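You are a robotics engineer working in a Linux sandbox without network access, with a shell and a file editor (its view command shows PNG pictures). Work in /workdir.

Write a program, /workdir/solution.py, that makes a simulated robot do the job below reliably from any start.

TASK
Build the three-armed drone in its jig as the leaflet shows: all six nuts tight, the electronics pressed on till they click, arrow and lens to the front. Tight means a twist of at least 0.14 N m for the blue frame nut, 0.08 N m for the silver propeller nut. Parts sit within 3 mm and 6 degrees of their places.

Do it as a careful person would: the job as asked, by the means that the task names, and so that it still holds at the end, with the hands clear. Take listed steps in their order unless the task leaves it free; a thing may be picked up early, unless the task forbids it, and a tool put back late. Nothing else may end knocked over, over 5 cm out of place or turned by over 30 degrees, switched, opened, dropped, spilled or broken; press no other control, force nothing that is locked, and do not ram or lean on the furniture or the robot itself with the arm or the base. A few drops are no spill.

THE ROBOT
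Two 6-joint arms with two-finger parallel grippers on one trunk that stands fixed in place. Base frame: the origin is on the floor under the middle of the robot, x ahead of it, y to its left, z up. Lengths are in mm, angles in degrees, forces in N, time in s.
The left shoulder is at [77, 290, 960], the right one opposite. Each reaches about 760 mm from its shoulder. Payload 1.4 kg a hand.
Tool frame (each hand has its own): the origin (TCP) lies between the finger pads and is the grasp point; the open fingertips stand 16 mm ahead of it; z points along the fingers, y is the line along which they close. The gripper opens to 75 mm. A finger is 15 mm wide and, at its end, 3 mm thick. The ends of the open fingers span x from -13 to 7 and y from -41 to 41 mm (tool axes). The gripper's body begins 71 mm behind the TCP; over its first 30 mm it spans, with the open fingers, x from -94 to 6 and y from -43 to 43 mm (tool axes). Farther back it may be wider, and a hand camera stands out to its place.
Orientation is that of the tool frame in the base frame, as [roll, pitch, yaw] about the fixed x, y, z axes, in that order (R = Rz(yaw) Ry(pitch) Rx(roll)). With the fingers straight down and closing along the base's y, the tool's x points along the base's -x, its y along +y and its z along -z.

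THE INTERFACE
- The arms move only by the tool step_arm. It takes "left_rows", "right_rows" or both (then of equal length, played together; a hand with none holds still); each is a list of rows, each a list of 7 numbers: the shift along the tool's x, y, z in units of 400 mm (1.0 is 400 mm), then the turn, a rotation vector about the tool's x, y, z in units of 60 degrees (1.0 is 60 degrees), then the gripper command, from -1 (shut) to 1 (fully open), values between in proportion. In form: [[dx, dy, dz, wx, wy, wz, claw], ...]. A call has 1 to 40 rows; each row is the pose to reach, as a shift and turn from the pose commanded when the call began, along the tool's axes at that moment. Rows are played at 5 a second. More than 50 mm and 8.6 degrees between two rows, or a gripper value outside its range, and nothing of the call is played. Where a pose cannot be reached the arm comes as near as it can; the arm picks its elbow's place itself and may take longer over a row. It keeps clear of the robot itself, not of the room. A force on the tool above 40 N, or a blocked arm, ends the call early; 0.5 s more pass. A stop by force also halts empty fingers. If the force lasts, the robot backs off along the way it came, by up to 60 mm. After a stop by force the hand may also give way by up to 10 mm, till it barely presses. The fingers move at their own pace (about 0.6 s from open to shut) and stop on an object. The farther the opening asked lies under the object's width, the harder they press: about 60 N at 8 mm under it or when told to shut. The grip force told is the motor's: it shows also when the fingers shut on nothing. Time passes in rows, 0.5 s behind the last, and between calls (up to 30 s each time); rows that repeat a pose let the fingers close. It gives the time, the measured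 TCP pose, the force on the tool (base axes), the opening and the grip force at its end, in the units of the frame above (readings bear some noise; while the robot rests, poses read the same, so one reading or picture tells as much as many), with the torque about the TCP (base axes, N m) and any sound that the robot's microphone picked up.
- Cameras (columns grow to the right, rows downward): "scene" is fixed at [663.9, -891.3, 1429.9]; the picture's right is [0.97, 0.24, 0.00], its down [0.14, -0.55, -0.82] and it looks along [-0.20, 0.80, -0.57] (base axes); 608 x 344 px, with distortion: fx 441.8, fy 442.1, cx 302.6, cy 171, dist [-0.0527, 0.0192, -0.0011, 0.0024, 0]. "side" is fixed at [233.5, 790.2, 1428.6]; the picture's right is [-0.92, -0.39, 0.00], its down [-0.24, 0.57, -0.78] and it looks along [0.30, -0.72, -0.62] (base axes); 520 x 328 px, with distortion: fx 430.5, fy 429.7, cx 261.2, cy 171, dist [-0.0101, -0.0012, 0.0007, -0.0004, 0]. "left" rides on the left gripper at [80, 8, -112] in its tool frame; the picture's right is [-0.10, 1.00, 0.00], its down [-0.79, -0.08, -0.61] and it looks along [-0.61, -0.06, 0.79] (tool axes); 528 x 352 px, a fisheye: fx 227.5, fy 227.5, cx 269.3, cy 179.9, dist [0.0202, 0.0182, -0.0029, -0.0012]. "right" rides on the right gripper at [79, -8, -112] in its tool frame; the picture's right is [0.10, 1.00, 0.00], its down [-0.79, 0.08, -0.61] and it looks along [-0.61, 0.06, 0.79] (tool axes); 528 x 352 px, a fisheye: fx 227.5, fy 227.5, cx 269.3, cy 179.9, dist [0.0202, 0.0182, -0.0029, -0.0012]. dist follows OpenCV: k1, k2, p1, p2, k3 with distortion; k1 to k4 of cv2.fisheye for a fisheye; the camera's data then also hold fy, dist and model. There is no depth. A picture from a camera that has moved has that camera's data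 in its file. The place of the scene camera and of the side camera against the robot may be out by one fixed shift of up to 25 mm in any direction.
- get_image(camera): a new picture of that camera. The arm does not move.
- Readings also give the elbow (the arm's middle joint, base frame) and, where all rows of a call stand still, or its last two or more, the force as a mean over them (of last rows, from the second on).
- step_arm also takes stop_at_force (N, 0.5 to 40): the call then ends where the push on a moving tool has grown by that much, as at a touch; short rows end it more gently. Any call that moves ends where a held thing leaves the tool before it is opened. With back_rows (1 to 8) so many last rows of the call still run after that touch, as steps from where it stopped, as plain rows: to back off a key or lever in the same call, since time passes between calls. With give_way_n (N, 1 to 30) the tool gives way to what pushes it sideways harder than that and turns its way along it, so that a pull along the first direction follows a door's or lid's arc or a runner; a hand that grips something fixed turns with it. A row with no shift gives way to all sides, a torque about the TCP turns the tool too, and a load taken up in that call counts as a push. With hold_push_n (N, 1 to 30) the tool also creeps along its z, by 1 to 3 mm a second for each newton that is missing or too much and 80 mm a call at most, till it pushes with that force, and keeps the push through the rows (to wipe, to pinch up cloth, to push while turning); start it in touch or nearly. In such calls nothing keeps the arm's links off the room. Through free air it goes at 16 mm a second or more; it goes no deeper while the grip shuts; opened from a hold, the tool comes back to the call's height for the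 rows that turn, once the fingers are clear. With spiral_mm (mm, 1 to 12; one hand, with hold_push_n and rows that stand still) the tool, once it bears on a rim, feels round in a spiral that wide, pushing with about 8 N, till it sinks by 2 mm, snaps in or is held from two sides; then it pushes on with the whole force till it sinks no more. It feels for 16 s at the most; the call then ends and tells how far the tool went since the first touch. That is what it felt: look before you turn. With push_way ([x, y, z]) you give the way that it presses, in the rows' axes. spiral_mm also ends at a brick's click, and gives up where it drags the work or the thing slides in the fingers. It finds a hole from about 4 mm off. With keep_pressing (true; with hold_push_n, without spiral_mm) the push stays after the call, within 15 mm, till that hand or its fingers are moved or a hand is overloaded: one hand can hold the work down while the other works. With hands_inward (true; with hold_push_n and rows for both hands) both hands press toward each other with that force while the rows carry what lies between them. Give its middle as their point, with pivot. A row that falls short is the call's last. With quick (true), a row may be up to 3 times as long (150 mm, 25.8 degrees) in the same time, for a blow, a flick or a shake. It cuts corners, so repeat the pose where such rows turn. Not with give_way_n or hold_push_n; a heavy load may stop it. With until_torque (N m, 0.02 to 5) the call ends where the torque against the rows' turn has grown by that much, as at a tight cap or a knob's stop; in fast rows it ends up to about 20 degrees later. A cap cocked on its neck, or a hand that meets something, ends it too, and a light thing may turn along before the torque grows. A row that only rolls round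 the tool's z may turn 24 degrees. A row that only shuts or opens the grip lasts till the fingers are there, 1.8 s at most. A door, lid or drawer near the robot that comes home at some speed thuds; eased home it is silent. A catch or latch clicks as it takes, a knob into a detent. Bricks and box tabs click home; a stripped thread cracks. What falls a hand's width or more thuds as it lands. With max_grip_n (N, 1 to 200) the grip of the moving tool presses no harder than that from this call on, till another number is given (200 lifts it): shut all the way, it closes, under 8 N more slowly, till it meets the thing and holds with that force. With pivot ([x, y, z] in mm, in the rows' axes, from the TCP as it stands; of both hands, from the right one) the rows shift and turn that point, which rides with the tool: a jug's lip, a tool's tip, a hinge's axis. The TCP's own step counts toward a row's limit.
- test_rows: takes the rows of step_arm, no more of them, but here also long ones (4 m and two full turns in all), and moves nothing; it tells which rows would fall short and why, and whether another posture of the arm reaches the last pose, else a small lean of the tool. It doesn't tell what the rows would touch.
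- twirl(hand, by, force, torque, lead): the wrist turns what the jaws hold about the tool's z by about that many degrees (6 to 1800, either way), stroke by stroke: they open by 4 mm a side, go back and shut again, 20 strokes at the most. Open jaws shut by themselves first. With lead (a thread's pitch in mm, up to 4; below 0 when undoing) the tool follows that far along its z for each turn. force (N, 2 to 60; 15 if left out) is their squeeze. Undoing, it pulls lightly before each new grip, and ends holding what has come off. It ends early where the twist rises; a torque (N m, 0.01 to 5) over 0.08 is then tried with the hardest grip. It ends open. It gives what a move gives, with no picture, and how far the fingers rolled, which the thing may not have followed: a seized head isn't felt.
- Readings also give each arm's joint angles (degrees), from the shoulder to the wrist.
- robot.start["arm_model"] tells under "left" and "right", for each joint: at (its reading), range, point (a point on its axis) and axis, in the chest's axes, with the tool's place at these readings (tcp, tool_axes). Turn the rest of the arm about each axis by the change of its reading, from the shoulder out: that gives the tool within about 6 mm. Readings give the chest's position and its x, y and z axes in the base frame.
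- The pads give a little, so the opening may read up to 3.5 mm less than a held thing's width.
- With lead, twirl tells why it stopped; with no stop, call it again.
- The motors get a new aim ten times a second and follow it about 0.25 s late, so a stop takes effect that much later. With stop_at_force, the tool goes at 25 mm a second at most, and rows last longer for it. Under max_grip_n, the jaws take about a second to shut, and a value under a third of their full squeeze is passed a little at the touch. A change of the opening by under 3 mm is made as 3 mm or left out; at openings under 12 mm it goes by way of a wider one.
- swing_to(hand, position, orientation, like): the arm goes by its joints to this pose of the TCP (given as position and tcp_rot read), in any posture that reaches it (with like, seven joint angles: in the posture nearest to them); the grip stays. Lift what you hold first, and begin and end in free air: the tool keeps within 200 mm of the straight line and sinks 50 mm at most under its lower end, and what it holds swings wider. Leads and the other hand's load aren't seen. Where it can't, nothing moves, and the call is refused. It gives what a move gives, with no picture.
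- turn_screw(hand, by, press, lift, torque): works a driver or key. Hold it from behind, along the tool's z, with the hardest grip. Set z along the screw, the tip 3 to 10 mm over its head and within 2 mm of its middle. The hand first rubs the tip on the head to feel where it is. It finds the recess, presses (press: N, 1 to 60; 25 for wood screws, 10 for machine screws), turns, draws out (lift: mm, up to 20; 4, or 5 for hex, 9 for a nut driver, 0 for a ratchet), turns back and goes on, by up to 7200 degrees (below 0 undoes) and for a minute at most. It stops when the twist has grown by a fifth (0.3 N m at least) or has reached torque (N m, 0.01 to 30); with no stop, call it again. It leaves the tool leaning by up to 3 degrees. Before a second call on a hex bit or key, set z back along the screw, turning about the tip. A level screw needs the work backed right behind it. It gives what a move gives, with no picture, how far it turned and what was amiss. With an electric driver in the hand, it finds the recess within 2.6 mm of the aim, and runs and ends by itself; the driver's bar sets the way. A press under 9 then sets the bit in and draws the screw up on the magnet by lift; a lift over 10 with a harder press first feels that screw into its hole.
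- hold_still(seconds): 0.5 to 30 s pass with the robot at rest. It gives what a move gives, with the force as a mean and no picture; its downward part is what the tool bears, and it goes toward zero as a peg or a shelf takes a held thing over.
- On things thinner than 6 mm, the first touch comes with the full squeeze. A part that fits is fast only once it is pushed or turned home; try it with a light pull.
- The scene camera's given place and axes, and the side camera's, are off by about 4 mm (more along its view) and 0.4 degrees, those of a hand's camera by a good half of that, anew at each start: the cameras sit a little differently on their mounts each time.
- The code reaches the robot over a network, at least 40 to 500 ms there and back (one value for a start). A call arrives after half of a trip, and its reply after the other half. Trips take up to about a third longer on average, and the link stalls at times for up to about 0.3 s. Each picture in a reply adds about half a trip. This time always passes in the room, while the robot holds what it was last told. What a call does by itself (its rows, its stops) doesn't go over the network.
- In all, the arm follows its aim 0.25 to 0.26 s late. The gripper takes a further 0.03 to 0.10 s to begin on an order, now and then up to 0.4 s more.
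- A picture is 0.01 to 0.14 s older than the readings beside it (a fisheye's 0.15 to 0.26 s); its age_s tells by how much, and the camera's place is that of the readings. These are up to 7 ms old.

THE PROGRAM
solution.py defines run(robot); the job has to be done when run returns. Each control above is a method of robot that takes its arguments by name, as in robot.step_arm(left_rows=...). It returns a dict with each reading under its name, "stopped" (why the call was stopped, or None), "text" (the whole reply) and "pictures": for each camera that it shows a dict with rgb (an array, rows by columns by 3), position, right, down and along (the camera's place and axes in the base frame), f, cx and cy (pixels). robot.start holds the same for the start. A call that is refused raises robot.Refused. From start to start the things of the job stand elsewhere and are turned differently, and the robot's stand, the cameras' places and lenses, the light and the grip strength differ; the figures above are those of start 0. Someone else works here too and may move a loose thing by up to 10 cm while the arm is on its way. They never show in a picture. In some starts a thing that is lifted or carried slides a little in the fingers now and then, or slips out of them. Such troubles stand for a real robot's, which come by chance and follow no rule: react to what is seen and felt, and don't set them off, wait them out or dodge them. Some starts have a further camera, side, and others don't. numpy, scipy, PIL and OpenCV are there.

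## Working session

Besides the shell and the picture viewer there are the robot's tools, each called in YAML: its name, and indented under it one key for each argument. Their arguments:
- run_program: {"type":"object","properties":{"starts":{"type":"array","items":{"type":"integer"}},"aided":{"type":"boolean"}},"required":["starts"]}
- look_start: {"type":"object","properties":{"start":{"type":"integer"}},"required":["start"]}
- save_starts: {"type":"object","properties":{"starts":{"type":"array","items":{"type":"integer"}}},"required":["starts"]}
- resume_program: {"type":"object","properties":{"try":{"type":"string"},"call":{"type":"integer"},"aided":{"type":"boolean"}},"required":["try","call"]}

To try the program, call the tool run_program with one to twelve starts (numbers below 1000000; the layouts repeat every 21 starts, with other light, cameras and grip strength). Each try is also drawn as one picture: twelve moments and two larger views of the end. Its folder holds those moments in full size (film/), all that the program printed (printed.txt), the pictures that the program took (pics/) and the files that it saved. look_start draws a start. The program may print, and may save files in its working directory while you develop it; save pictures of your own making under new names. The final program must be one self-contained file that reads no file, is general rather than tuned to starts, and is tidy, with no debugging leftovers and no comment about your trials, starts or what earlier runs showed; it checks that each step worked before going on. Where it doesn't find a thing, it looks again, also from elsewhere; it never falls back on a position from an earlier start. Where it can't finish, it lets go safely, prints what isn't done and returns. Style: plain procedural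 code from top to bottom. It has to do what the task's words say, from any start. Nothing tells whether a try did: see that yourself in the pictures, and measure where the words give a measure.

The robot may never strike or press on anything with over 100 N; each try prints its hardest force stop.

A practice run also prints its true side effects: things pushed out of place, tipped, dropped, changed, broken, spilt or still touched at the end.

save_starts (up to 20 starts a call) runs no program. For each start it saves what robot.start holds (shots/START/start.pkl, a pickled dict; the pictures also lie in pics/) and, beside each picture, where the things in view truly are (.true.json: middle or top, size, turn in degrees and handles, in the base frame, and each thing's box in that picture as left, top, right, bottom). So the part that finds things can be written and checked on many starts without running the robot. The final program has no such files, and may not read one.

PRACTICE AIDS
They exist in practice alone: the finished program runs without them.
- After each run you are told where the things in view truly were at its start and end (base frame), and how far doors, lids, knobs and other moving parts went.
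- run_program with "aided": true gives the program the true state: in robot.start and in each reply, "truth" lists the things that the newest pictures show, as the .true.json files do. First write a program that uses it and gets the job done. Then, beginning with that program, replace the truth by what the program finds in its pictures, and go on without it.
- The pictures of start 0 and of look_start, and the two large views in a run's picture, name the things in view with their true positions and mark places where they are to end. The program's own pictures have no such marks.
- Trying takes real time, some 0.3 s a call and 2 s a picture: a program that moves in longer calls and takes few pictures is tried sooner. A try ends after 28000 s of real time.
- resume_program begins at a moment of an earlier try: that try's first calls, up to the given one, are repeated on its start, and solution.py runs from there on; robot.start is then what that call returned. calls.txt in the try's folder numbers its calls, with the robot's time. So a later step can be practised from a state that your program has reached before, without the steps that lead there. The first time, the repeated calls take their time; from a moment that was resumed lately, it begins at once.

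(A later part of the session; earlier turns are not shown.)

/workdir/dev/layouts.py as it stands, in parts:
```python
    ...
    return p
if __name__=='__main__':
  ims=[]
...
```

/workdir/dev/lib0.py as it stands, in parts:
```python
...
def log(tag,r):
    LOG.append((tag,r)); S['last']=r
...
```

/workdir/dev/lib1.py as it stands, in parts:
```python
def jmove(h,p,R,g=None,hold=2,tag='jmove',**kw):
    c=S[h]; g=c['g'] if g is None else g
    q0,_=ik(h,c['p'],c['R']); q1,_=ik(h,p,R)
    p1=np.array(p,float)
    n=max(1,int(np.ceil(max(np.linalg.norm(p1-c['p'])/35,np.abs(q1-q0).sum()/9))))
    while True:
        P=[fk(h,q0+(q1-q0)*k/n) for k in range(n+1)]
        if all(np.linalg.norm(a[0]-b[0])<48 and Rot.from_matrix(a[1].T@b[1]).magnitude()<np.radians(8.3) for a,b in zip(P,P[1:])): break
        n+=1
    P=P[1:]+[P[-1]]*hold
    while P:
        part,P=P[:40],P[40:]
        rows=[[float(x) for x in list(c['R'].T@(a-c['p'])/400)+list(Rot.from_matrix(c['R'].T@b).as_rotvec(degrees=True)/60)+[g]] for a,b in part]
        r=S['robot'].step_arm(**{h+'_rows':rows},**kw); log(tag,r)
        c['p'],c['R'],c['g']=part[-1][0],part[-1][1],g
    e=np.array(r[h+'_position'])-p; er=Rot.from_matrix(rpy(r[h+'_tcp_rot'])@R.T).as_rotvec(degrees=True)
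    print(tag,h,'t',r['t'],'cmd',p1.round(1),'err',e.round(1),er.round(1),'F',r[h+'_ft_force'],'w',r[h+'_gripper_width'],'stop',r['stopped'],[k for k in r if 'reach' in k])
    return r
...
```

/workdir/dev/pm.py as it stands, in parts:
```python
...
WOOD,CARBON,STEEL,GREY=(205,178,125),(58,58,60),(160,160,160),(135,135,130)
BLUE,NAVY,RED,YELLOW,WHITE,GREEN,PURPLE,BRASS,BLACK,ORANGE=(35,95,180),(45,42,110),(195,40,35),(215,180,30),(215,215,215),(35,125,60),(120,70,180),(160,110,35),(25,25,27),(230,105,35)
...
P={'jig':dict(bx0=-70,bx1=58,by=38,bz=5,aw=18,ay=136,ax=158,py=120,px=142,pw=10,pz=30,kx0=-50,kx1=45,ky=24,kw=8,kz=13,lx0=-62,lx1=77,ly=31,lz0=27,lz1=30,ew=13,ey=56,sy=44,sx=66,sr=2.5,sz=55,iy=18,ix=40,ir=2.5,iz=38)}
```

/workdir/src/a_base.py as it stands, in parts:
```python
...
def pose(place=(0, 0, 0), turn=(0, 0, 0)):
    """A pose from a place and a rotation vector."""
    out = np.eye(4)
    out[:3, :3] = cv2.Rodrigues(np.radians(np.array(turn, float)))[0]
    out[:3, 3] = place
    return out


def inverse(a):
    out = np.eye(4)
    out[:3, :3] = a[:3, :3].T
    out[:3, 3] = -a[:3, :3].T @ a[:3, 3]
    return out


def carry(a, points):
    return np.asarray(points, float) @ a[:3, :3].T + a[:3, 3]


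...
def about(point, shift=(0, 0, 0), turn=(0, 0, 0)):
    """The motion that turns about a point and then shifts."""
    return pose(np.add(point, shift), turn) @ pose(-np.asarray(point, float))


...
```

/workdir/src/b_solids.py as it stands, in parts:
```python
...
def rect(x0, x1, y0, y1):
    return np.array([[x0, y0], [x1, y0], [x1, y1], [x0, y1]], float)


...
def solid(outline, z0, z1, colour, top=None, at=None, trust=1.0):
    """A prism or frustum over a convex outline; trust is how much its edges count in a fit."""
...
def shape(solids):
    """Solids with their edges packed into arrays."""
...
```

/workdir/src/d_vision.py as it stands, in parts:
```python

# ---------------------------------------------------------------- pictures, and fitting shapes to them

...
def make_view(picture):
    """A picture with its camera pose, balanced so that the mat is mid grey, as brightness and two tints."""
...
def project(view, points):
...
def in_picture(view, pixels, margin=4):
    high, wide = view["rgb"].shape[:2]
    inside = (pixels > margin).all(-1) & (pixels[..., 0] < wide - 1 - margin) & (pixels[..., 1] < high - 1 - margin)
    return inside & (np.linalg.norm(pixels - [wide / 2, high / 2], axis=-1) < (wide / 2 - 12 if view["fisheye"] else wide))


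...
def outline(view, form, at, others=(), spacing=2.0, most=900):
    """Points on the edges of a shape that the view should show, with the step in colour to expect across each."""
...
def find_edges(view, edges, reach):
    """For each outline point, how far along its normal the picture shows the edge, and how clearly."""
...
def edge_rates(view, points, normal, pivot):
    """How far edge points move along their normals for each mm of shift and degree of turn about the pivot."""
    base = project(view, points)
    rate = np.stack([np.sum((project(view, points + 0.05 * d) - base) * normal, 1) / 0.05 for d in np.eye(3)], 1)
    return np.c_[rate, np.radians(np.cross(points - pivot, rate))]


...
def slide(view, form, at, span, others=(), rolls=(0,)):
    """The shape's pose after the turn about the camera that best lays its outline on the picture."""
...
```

View /tmp/a.png

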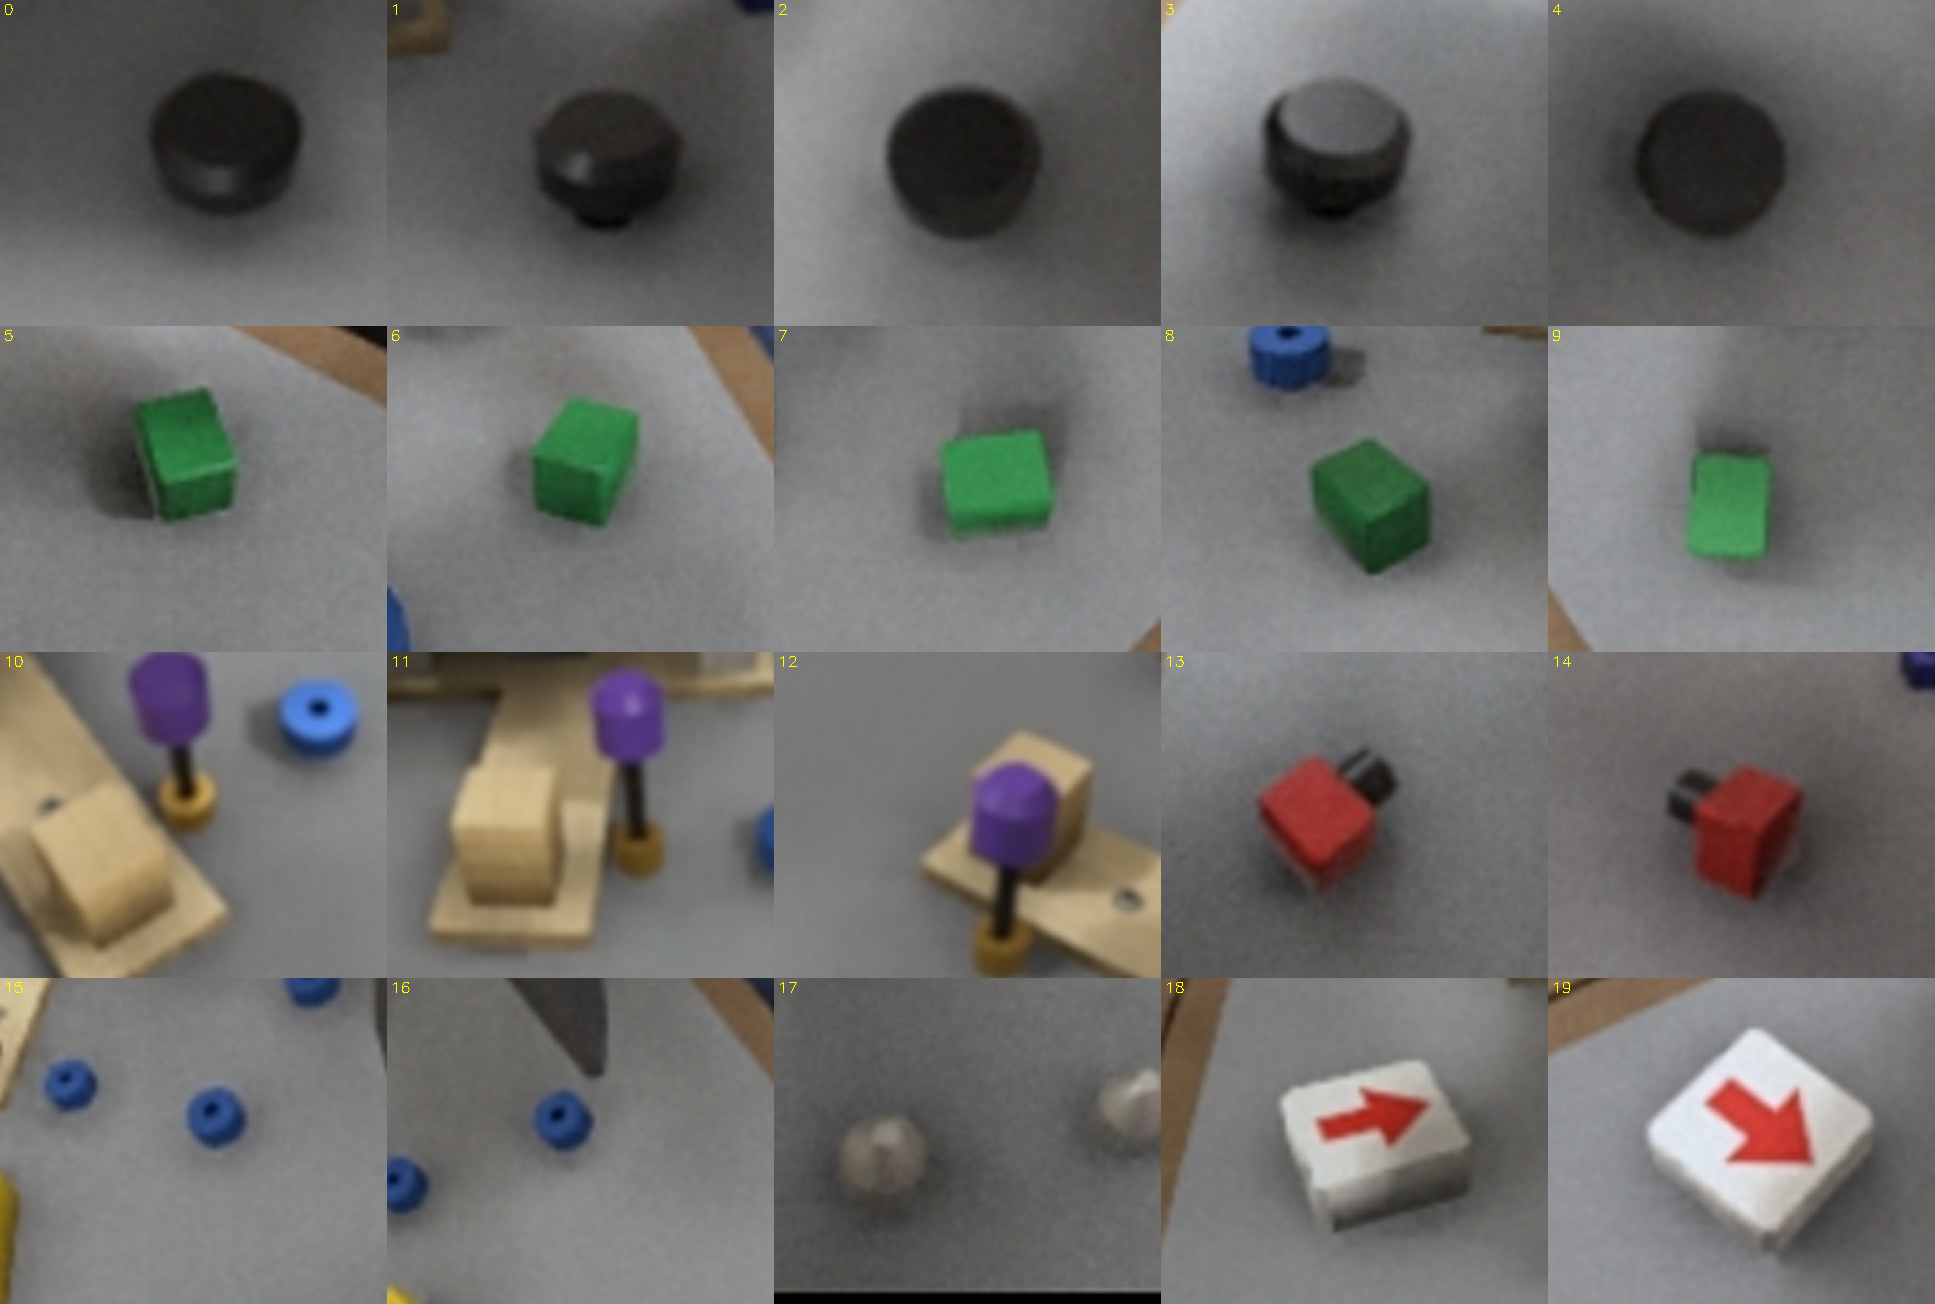

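View /tmp/b.png

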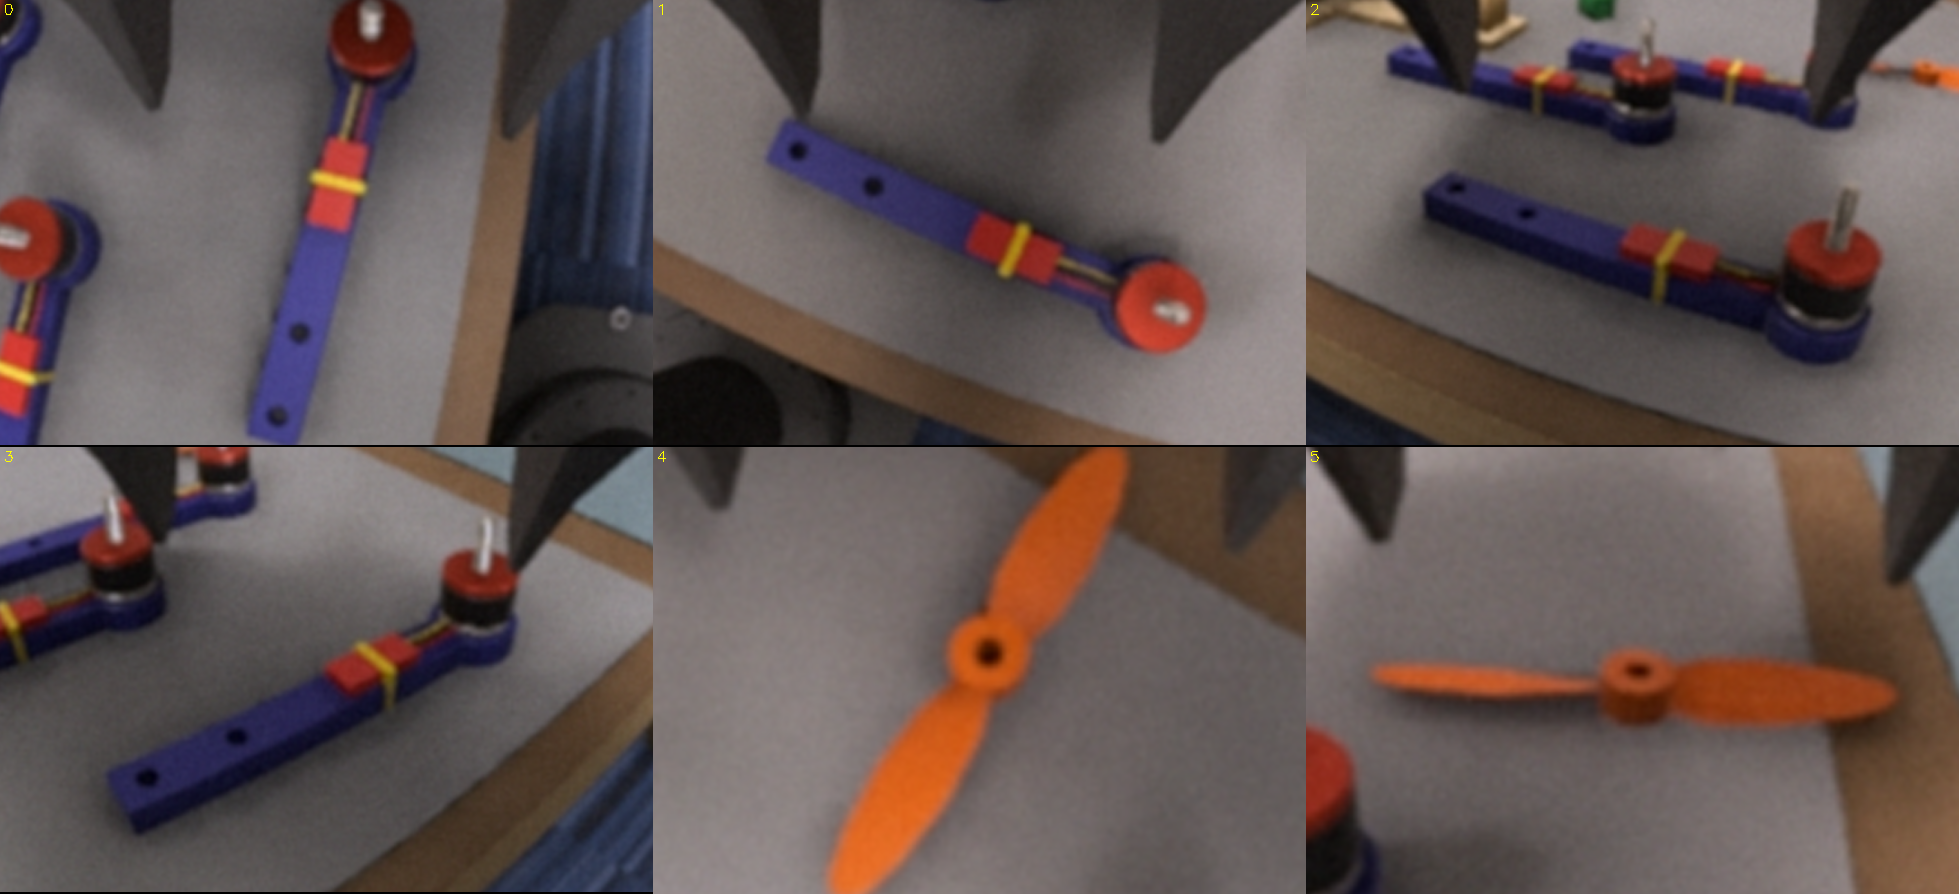

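```bash
cd /workdir; cat >> dev/pm.py <<'EOF'
def rounded(x,y,c): return np.array([[c-x,-y],[x-c,-y],[x,c-y],[x,y-c],[x-c,y],[c-x,y],[-x,y-c],[-x,c-y]])
def m_arm(p):
    return shape([solid(rect(p['x0'],p['mx']-8,-p['w'],p['w']),0,p['h'],NAVY),rod(p['br'],0,p['h'],NAVY,p['mx']),
      rod(p['mr'],p['h'],p['z1'],BLACK,p['mx'],trust=0.3),rod(p['rr'],p['z1'],p['z2'],RED,p['mx']),rod(p['sr'],p['z2'],p['z3'],STEEL,p['mx'],trust=0.5),
      solid(rect(p['e0'],p['e1'],-p['ew'],p['ew']),p['h'],p['ez'],RED),solid(rect(p['t0'],p['t1'],-p['tw'],p['tw']),0,p['ez']+0.6,YELLOW),
      rod(p['hr'],p['h']-1,p['h']+0.05,(12,12,25),0),rod(p['hr2'],p['h']-1,p['h']+0.05,(12,12,25),p['hx'])])
P['arm']=dict(x0=-33,mx=81,w=7,h=9,br=13.5,mr=11,z1=22,rr=11,z2=26,sr=2.5,z3=44,e0=30,e1=54,ew=6,ez=13,t0=40.5,t1=43.5,tw=7.5,hr=3,hr2=3,hx=-26)
def m_plate(p):
    s=[solid(rect(p['x0'],p['x1'],-p['y'],p['y']),0,p['t'],CARBON),solid(rect(-p['ew'],p['ew'],-p['ey'],p['ey']),0,p['t'],CARBON),
       rod(p['mr'],p['t'],p['mz'],BLACK,p['mx'],p['my']),rod(p['ar'],p['t'],p['az'],BRASS,p['ax'],p['ay']),rod(p['ar2'],p['az'],p['az2'],BRASS,p['ax'],p['ay'])]
    for x,y in ((0,p['sy']),(0,-p['sy']),(p['sx'],0)): s.append(rod(p['hr'],p['t']-1,p['t']+0.05,(15,15,15),x,y,trust=0.3))
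    return shape(s)
P['plate']=dict(x0=-90,x1=76,y=30,t=3,ew=13,ey=56,mr=2,mz=36,mx=45,my=-20,ar=4.5,az=6,ar2=2.5,az2=13,ax=-76,ay=-21,sy=44,sx=62,hr=3)
def m_nut(p): return shape([rod(p['r'],0,p['h'],BLUE),rod(p['hr'],p['h']-1,p['h']+0.05,(10,20,50))])
P['nut']=dict(r=9,h=12,hr=2.7)
def m_cap(p): return shape([rod(p['r'],0,p['h'],(150,145,138)),rod(p['r'],p['h'],p['h2'],(165,160,152),top=p['r2']),rod(p['r2'],p['h2'],p['h3'],(175,170,162),top=p['r3'])])
P['cap']=dict(r=8,h=11,h2=16,r2=5.5,h3=19,r3=1.5)
def m_fc(p):
    z=p['h']
    return shape([solid(rounded(p['w'],p['w'],1.5),0,z,WHITE),solid(rect(p['a1'],p['a2'],-p['aw'],p['aw']),z-1,z+0.1,RED),solid(np.array([[p['a0'],0],[p['a1'],-p['ah']],[p['a1'],p['ah']]]),z-1,z+0.1,RED)])
P['fc']=dict(w=17,h=14,a0=-13,a1=-1,a2=12,aw=3.5,ah=9)
def m_bat(p): return shape([solid(rounded(p['x'],p['y'],1.0),0,p['h'],YELLOW)])
P['bat']=dict(x=14,y=27,h=18)
def m_cam(p): return shape([solid(rect(-p['x'],p['x'],-p['y'],p['y']),0,p['h'],RED),rod(p['r'],p['x'],p['l'],(35,35,35),at=pose([0,0,p['z']],[0,-90,0]))])
P['cam']=dict(x=8,y=9.5,h=21,r=6,l=18,z=13)
def m_rx(p): return shape([solid(rect(-p['x'],p['x'],-p['y'],p['y']),0,p['h'],GREEN)])
P['rx']=dict(x=7,y=9,h=14)
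def m_ant(p): return shape([rod(p['r'],0,p['h'],BRASS),rod(p['r1'],p['h'],p['h1'],BLACK),rod(p['r2'],p['h1'],p['h2'],PURPLE),rod(p['r2'],p['h2'],p['h3'],PURPLE,top=p['r3'])])
P['ant']=dict(r=5.5,h=9,r1=2,h1=40,r2=7,h2=52,h3=56,r3=3)
def m_gps(p): return shape([rod(p['r'],0,p['h'],BLACK),rod(p['r1'],p['h'],p['h1'],(35,35,35)),rod(p['r1'],p['h1'],p['h2'],(40,40,40),top=p['r2'])])
P['gps']=dict(r=5,h=9,r1=12,h1=16,h2=19,r2=9.5)
def m_prop(p):
    half=np.array([[5,p['w0']],[15,p['w1']],[27,p['w2']],[40,p['w3']],[47,p['w4']],[p['l'],1]])
    o=np.r_[half*[1,-1],half[::-1]]
    return shape([rod(p['r'],0,p['h'],ORANGE),rod(p['hr'],p['h']-1,p['h']+0.05,(60,25,10))]+[solid(o,-0.4,0.4,ORANGE,at=pose(turn=[0,0,a])@pose([0,0,p['z']],[p['tw'],0,0])) for a in (0,180)])
P['prop']=dict(r=7,h=8,hr=2.7,w0=3.5,w1=6.3,w2=7,w3=5.3,w4=3,l=50.5,z=4.5,tw=18)
MK={k:globals()['m_'+k] for k in P}
NAMES={'motor arm':('arm',0),'orange propeller':('prop',0),'upper frame plate':('plate',90),'blue frame nut':('nut',0),'silver propeller nut':('cap',0),'flight controller':('fc',90),'flight battery':('bat',90),'nose camera':('cam',90)}
def bbc(kind,p):
    v=np.concatenate([s['v'] for s in MK[kind](p)['solids']]); return (v.min(0)+v.max(0))/2
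EOF
cat > dev/ba.py <<'EOF'
exec(open('/workdir/dev/ld.py').read()); exec(open('/workdir/dev/pm.py').read())
import scipy.sparse as sp, os
P['jig'].update(bx0=-65,bx1=62,kx1=51,kx0=-50,sz=57)
if os.path.exists('dev/P.json'): P.update(json.load(open('dev/P.json')))
def moved(s,at):
    s=dict(s); s['v']=carry(at,s['v']); s['normals']=s['normals']@at[:3,:3].T; s['offsets']=s['offsets']+s['normals']@at[:3,3]; s['middle']=carry(at,s['middle']); return s
def merge(bodies): return shape([moved(s,a) for f,a in bodies for s in f['solids']])
FING=shape([solid(rect(-75,7,*sorted((s*37,s*72))),-71,16,(45,45,45),top=rect(-4,7,*sorted((s*35.5,s*42.5)))) for s in (1,-1)]+[solid(rect(-94,12,-70,70),-130,-66,(45,45,45))])
RUNS={'004_start0':dict(jig=(476,26),rx=(683,135),gps=(688,-41),ant=(596,-58)),'005_start2':dict(jig=(475,22),rx=(340,66),gps=(453,114,747)),
      '005_start3':dict(jig=(476,27),ant=(453,157)),'005_start6':dict(jig=(476,23),gps=(354,-35))}
def tool_of(r,h):
    T=np.eye(4); T[:3,:3]=Rotation.from_euler('xyz',r[h+'_tcp_rot'],degrees=True).as_matrix(); T[:3,3]=r[h+'_position']; return T
def setup():
    bodies,views=[],[]
    F={k:MK[k](P[k]) for k in P}
    for run,ex in RUNS.items():
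        L=pickle.load(open(f'runs/{run}/log.pkl','rb')); B=[]
        for t in L[0][1]['truth']:
            k,dy=NAMES[t['name']]; at=pose(t['centre'],[0,0,t['yaw']+dy])@pose(-bbc(k,P[k]))
            flat=t['foot_top_z'][0]==742 and t['tilt']==0
            if flat: at[2,3]=742
            B.append(dict(kind=k,at=at,run=run,truth=np.array(t['centre']),flat=flat,yaw=t['yaw']+dy))
        for k,xy in ex.items(): B.append(dict(kind=k,at=pose((list(xy)+[742])[:3]),run=run,truth=None,flat=len(xy)==2,yaw=None))
        big=merge([(F[b['kind']],b['at']) for b in B if b['kind'] not in('rx','gps','ant','cap')])
        V=[]
        for t,r in L:
            if t in('start','leaf','grip','own','jmove'): continue
            h=list(r['pictures'])[0]; v=make_view(r['pictures'][h]); v.update(run=run,tag=t,hand=h,read=v['at'].copy(),q=r[h+'_joint angles'],tool=tool_of(r,h))
            v['near']=[(FING,v['tool'])]
            a=slide(v,big,np.eye(4),32,rolls=(-5,-2.5,0,2.5,5))
            a,sh,cov=fit([v],big,a,[10,10,10,4,4,4],reaches=(8,6,4,3,2),pivot=v['at'][:3,3],prior=np.eye(4))
            v['at']=inverse(a)@v['at']; v['near']=[(FING,inverse(a)@v['tool'])]
            if sh>0.3: V.append(v)
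            else: print('drop',run,t,sh)
        for b in B:
            if b['kind'] in('rx','gps','ant','plate'):
                W=sorted([v for v in V if in_picture(v,project(v,b['at'][:3,3]))],key=lambda v:np.linalg.norm(v['at'][:3,3]-b['at'][:3,3]))[:6]
                c=[fit(W,F[b['kind']],b['at']@pose([dx,dy,0],[0,0,y]),[6,6,.01 if b['flat'] else 3]+[.01 if b['flat'] else 4]*2+[20],reaches=(8,5,3,2)) for y in ((0,45,90,135) if b['kind']=='rx' else (0,)) for dx in (-5,0,5) for dy in (-5,0,5)]
                a,sh,_=max(c,key=lambda c:c[1]); b['at']=a; print(run,b['kind'],a[:3,3].round(1),round(sh,2))
        bodies+=B; views+=V
    return bodies,views
def adjust(bodies,views,reach,free):
    F={k:MK[k](P[k]) for k in P}
    names=[(k,n) for k in P for n in P[k] if free(k,n)]; col={kn:i for i,kn in enumerate(names)}
    D={}
    for k,n in names:
        f=MK[k]({**P[k],n:P[k][n]+0.01}); D[k,n]=((f['a']-F[k]['a'])/0.01,(f['b']-F[k]['b'])/0.01)
    nb=len(names); nv=nb+6*len(bodies); N=nv+6*len(views); rows=[];G=[];W=[];K=[]
    for iv,v in enumerate(views):
        B=[(i,b) for i,b in enumerate(bodies) if b['run']==v['run']]
        for ib,b in B:
            d=np.linalg.norm(b['at'][:3,3]-v['at'][:3,3])
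            if d>420: continue
            e=outline(v,F[b['kind']],b['at'],[(F[o['kind']],o['at']) for j,o in B if j!=ib and np.linalg.norm(o['at'][:3,3]-b['at'][:3,3])<200])
            if len(e['edge'])<5: continue
            g,c=find_edges(v,e,reach); X=carry(b['at'],e['local'])
            rb=edge_rates(v,X,e['normal'],b['at'][:3,3]); rc=-edge_rates(v,X,e['normal'],v['at'][:3,3])
            ks=[kn for kn in names if kn[0]==b['kind']]; s=e['share'][:,None]
            rp=[np.sum(((D[kn][0][e['edge']]*(1-s)+D[kn][1][e['edge']]*s)@b['at'][:3,:3].T)*rb[:,:3],1) for kn in ks]
            M=np.column_stack(rp+[rb,rc]); cols=np.r_[[col[kn] for kn in ks],nb+6*ib+np.arange(6),nv+6*iv+np.arange(6)].astype(int)
            rows.append(sp.csr_matrix((M.ravel(),np.tile(cols,len(M)),np.arange(len(M)+1)*len(cols)),shape=(len(M),N)));G.append(g);W.append(c*e['trust']); K+=[b['kind']]*len(g)
    A=sp.vstack(rows).tocsr();G=np.concatenate(G);W=np.concatenate(W);K=np.array(K)
    pw=np.zeros(N);px=np.zeros(N); pw[:nb]=1/1.5**2
    for i,b in enumerate(bodies):
        j=nb+6*i; pw[j:j+6]=0.01
        if b['truth'] is not None:
            px[j:j+3]=b['truth']-carry(b['at'],bbc(b['kind'],P[b['kind']])); pw[j:j+2]=30 if b['flat'] else 1
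        if b['kind'] in('nut','cap','ant','gps'): pw[j+5]=1e4
        if b['flat']:
            px[j+2]=742-b['at'][2,3]; pw[j+2:j+5]=1e4; px[j+3:j+5]=np.degrees(np.cross(b['at'][:3,2],UP))[:2]
    pw[nv:]=0.02
    x=np.zeros(N)
    for sc in np.geomspace(0.6*reach,max(0.2*reach,0.4),5):
        w=W/(1+((G-A@x)/sc)**2)**2/0.5**2
        H=(A.T@sp.diags(w)@A).toarray()+np.diag(pw); x=np.linalg.solve(H,A.T@(w*G)+pw*px)
    for kn,i in col.items(): P[kn[0]][kn[1]]+=float(x[i])
    for i,b in enumerate(bodies): b['at']=about(b['at'][:3,3],x[nb+6*i:][:3],x[nb+6*i:][3:6])@b['at']
    for i,v in enumerate(views):
        m=about(v['at'][:3,3],x[nv+6*i:][:3],x[nv+6*i:][3:6]); v['at']=m@v['at']; v['near']=[(f,m@a) for f,a in v['near']]
    r=np.abs(G-A@x); print('reach',reach,{k:round(float(np.median(r[(K==k)&(W>0.3)])),2) for k in P})
if __name__=='__main__':
    bodies,views=setup()
    for reach in (5,4,3,3,2,2,1.5,1.5): adjust(bodies,views,reach,lambda k,n:True)
    for k in P: print(k,' '.join(f'{n}={v:.1f}' for n,v in P[k].items()))
    json.dump(P,open('dev/P1.json','w'))
    for v in views: v.pop('tints'); v['rgb']=np.clip(v['rgb'],0,255).astype(np.uint8)
    pickle.dump((bodies,views),open('dev/ba.pkl','wb'))
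EOF
time python3 dev/ba.py
```

```text
004_start0 plate [718.3 295.3 741.8] 0.74
004_start0 rx [687.5 138.6 742. ] 0.47
004_start0 gps [687.1 -40.2 742. ] 0.51
004_start0 ant [594.6 -56.5 742. ] 0.45
005_start2 plate [427.6 254.2 744.5] 0.62
005_start2 rx [336.6  67.4 742. ] 0.62
005_start2 gps [450.7 114.7 742.5] 0.57
005_start3 plate [358.9 334.3 749.9] 0.43
005_start3 ant [461.6 157.2 742. ] 0.14
005_start6 plate [423.7 361.5 742.7] 0.81
005_start6 gps [352.2 -35.1 742. ] 0.47Traceback (most recent call last):
  File "/workdir/dev/ba.py", line 83, in <module>
    for reach in (5,4,3,3,2,2,1.5,1.5): adjust(bodies,views,reach,lambda k,n:True)
                                        ~~~~~~^^^^^^^^^^^^^^^^^^^^^^^^^^^^^^^^^^^^
  File "/workdir/dev/ba.py", line 47, in adjust
    f=MK[k]({**P[k],n:P[k][n]+0.01}); D[k,n]=((f['a']-F[k]['a'])/0.01,(f['b']-F[k]['b'])/0.01)
                                               ~~~~~~^~~~~~~~~~
ValueError: operands could not be broadcast together with shapes (180,3) (150,3) 

real	0m18.763s
user	0m18.684s
sys	0m1.294s
```

```bash
cd /workdir && ls -la . dev src runs && cat src/a_base.py src/b_solids.py src/c_models.py
```

```text
.:
total 44
drwxr-xr-x  8 agent agent 4096 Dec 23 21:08 .
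drwxr-xr-x 22 root  root  4096 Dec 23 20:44 ..
drwxr-xr-x  2 agent agent 4096 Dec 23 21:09 dev
drwxr-xr-x  2 agent agent 4096 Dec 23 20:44 pics
drwxr-xr-x  8 agent agent 4096 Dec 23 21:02 runs
drwxr-xr-x 22 agent agent 4096 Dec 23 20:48 shots
-rw-r--r--  1 agent agent 6947 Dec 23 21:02 solution.py
drwxr-xr-x  2 agent agent 4096 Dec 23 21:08 src
drwxr-xr-x  3 agent agent 4096 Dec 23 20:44 start0

dev:
total 68
drwxr-xr-x 2 agent agent 4096 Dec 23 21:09 .
drwxr-xr-x 8 agent agent 4096 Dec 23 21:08 ..
-rw-r--r-- 1 agent agent 6084 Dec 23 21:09 ba.py
-rw-r--r-- 1 agent agent 1137 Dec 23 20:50 e1.py
-rw-r--r-- 1 agent agent 2466 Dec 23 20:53 e2.py
-rw-r--r-- 1 agent agent 2086 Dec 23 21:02 e3.py
-rw-r--r-- 1 agent agent  841 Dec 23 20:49 geo.py
-rw-r--r-- 1 agent agent 1712 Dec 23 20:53 kin.py
-rw-r--r-- 1 agent agent 1661 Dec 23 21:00 layouts.py
-rw-r--r-- 1 agent agent 1635 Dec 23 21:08 ld.py
-rw-r--r-- 1 agent agent 1921 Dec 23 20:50 lib0.py
-rw-r--r-- 1 agent agent 1228 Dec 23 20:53 lib1.py
-rw-r--r-- 1 agent agent 5223 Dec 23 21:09 pm.py
-rw-r--r-- 1 agent agent 1520 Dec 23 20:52 pnp0.py
-rw-r--r-- 1 agent agent  999 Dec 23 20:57 view.py

runs:
total 32
drwxr-xr-x 8 agent agent 4096 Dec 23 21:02 .
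drwxr-xr-x 8 agent agent 4096 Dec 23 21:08 ..
drwxr-xr-x 3 agent agent 4096 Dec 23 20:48 002_start1
drwxr-xr-x 4 agent agent 4096 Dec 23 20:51 003_start0
drwxr-xr-x 4 agent agent 4096 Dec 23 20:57 004_start0
drwxr-xr-x 4 agent agent 4096 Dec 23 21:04 005_start2
drwxr-xr-x 4 agent agent 4096 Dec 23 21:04 005_start3
drwxr-xr-x 4 agent agent 4096 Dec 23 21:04 005_start6

src:
total 32
drwxr-xr-x 2 agent agent  4096 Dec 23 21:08 .
drwxr-xr-x 8 agent agent  4096 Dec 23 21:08 ..
-rw-r--r-- 1 agent agent  1262 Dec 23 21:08 a_base.py
-rw-r--r-- 1 agent agent  3594 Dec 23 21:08 b_solids.py
-rw-r--r-- 1 agent agent    22 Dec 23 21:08 c_models.py
-rw-r--r-- 1 agent agent 10095 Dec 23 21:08 d_vision.py
import cv2
import numpy as np
from scipy.spatial.transform import Rotation

# ---------------------------------------------------------------- poses (4 x 4 matrices; mm and degrees)

UP = np.array([0.0, 0.0, 1.0])


def pose(place=(0, 0, 0), turn=(0, 0, 0)):
    """A pose from a place and a rotation vector."""
    out = np.eye(4)
    out[:3, :3] = cv2.Rodrigues(np.radians(np.array(turn, float)))[0]
    out[:3, 3] = place
    return out


def inverse(a):
    out = np.eye(4)
    out[:3, :3] = a[:3, :3].T
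    out[:3, 3] = -a[:3, :3].T @ a[:3, 3]
    return out


def carry(a, points):
    return np.asarray(points, float) @ a[:3, :3].T + a[:3, 3]


def turn_of(a):
    return Rotation.from_matrix(a[:3, :3]).as_rotvec(degrees=True)


def heading(a):
    return np.degrees(np.arctan2(a[1, 0] - a[0, 1], a[0, 0] + a[1, 1]))


def lean(a):
    return np.degrees(np.arccos(np.clip(a[2, 2], -1, 1)))


def about(point, shift=(0, 0, 0), turn=(0, 0, 0)):
    """The motion that turns about a point and then shifts."""
    return pose(np.add(point, shift), turn) @ pose(-np.asarray(point, float))


def unit(v):
    return v / (np.linalg.norm(v, axis=-1, keepdims=True) + 1e-12)


def wrap(angle, period=360.0):
    return (angle + period / 2) % period - period / 2


# ---------------------------------------------------------------- shapes, made of convex solids

def rect(x0, x1, y0, y1):
    return np.array([[x0, y0], [x1, y0], [x1, y1], [x0, y1]], float)


def disc(radius, x=0.0, y=0.0, corners=16):
    a = np.arange(corners) * 2 * np.pi / corners
    radius *= 2 / (1 + np.cos(np.pi / corners)) if corners > 8 else 1
    return np.c_[x + radius * np.cos(a), y + radius * np.sin(a)]


def solid(outline, z0, z1, colour, top=None, at=None, trust=1.0):
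    """A prism or frustum over a convex outline; trust is how much its edges count in a fit."""
    n = len(outline)
    top = outline if top is None else top
    v = np.r_[np.c_[outline, np.full(n, z0)], np.c_[top, np.full(n, z1)]]
    v = v if at is None else carry(at, v)
    i = np.arange(n)
    j = (i + 1) % n
    cap = np.cross(v[1] - v[0], v[2] - v[1])
    normals = unit(np.r_[np.cross(v[j + n] - v[i], v[i + n] - v[j]), [-cap, cap]])
    offsets = np.sum(normals * v[np.r_[i, 0, n]], 1)
    edges = np.r_[np.c_[i, j, i, np.full(n, n)], np.c_[i + n, j + n, i, np.full(n, n + 1)], np.c_[j, j + n, i, j]]
    middle = (v.min(0) + v.max(0)) / 2
    return dict(v=v, normals=normals, offsets=offsets, edges=edges, colour=np.array(colour, float), trust=trust,
                middle=middle, radius=np.linalg.norm(v - middle, axis=1).max())


def rod(radius, z0, z1, colour, x=0.0, y=0.0, top=None, **more):
    corners = 20 if radius > 5 else 10
    return solid(disc(radius, x, y, corners), z0, z1, colour, None if top is None else disc(top, x, y, corners), **more)


def shape(solids):
    """Solids with their edges packed into arrays."""
    return dict(solids=solids,
                a=np.concatenate([s["v"][s["edges"][:, 0]] for s in solids]),
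                b=np.concatenate([s["v"][s["edges"][:, 1]] for s in solids]),
                n1=np.concatenate([s["normals"][s["edges"][:, 2]] for s in solids]),
                n2=np.concatenate([s["normals"][s["edges"][:, 3]] for s in solids]),
                owner=np.concatenate([np.full(len(s["edges"]), k) for k, s in enumerate(solids)]),
                middle=np.array([s["middle"] for s in solids]), radius=np.array([s["radius"] for s in solids]),
                colour=np.array([s["colour"] for s in solids]), trust=np.array([s["trust"] for s in solids]))


def cast(bodies, eye, rays):
    """What each ray meets first among (shape, pose) bodies: distance, body, solid, normal and colour."""
    far = np.full(len(rays), np.inf)
    body, part = np.full(len(rays), -1), np.full(len(rays), -1)
    normal, colour = np.tile(UP, (len(rays), 1)), np.tile(np.array(MAT, float), (len(rays), 1))
    for b, (form, at) in enumerate(bodies):
        o, d = carry(inverse(at), eye), rays @ at[:3, :3]
        to = form["middle"] - o
        square = np.sum(to * to, 1) - form["radius"] ** 2
        near = (to @ d.T > np.sqrt(np.maximum(square, 0))[:, None]) | (square < 0)[:, None]
        for k in np.flatnonzero(near.any(1)):
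            s, i = form["solids"][k], np.flatnonzero(near[k])
            slope = d[i] @ s["normals"].T + 1e-12
            t = (s["offsets"] - s["normals"] @ o) / slope
            entry = np.where(slope < 0, t, -np.inf)
            face, t_in = entry.argmax(1), entry.max(1)
            hit = (t_in < np.where(slope > 0, t, np.inf).min(1)) & (t_in > 0) & (t_in < far[i])
            i = i[hit]
            far[i], body[i], part[i], colour[i] = t_in[hit], b, k, s["colour"]
            normal[i] = s["normals"][face[hit]] @ at[:3, :3].T
    return far, body, part, normal, colour * (0.74 + 0.26 * normal[:, 2:])

MAT = (128, 128, 128)
```

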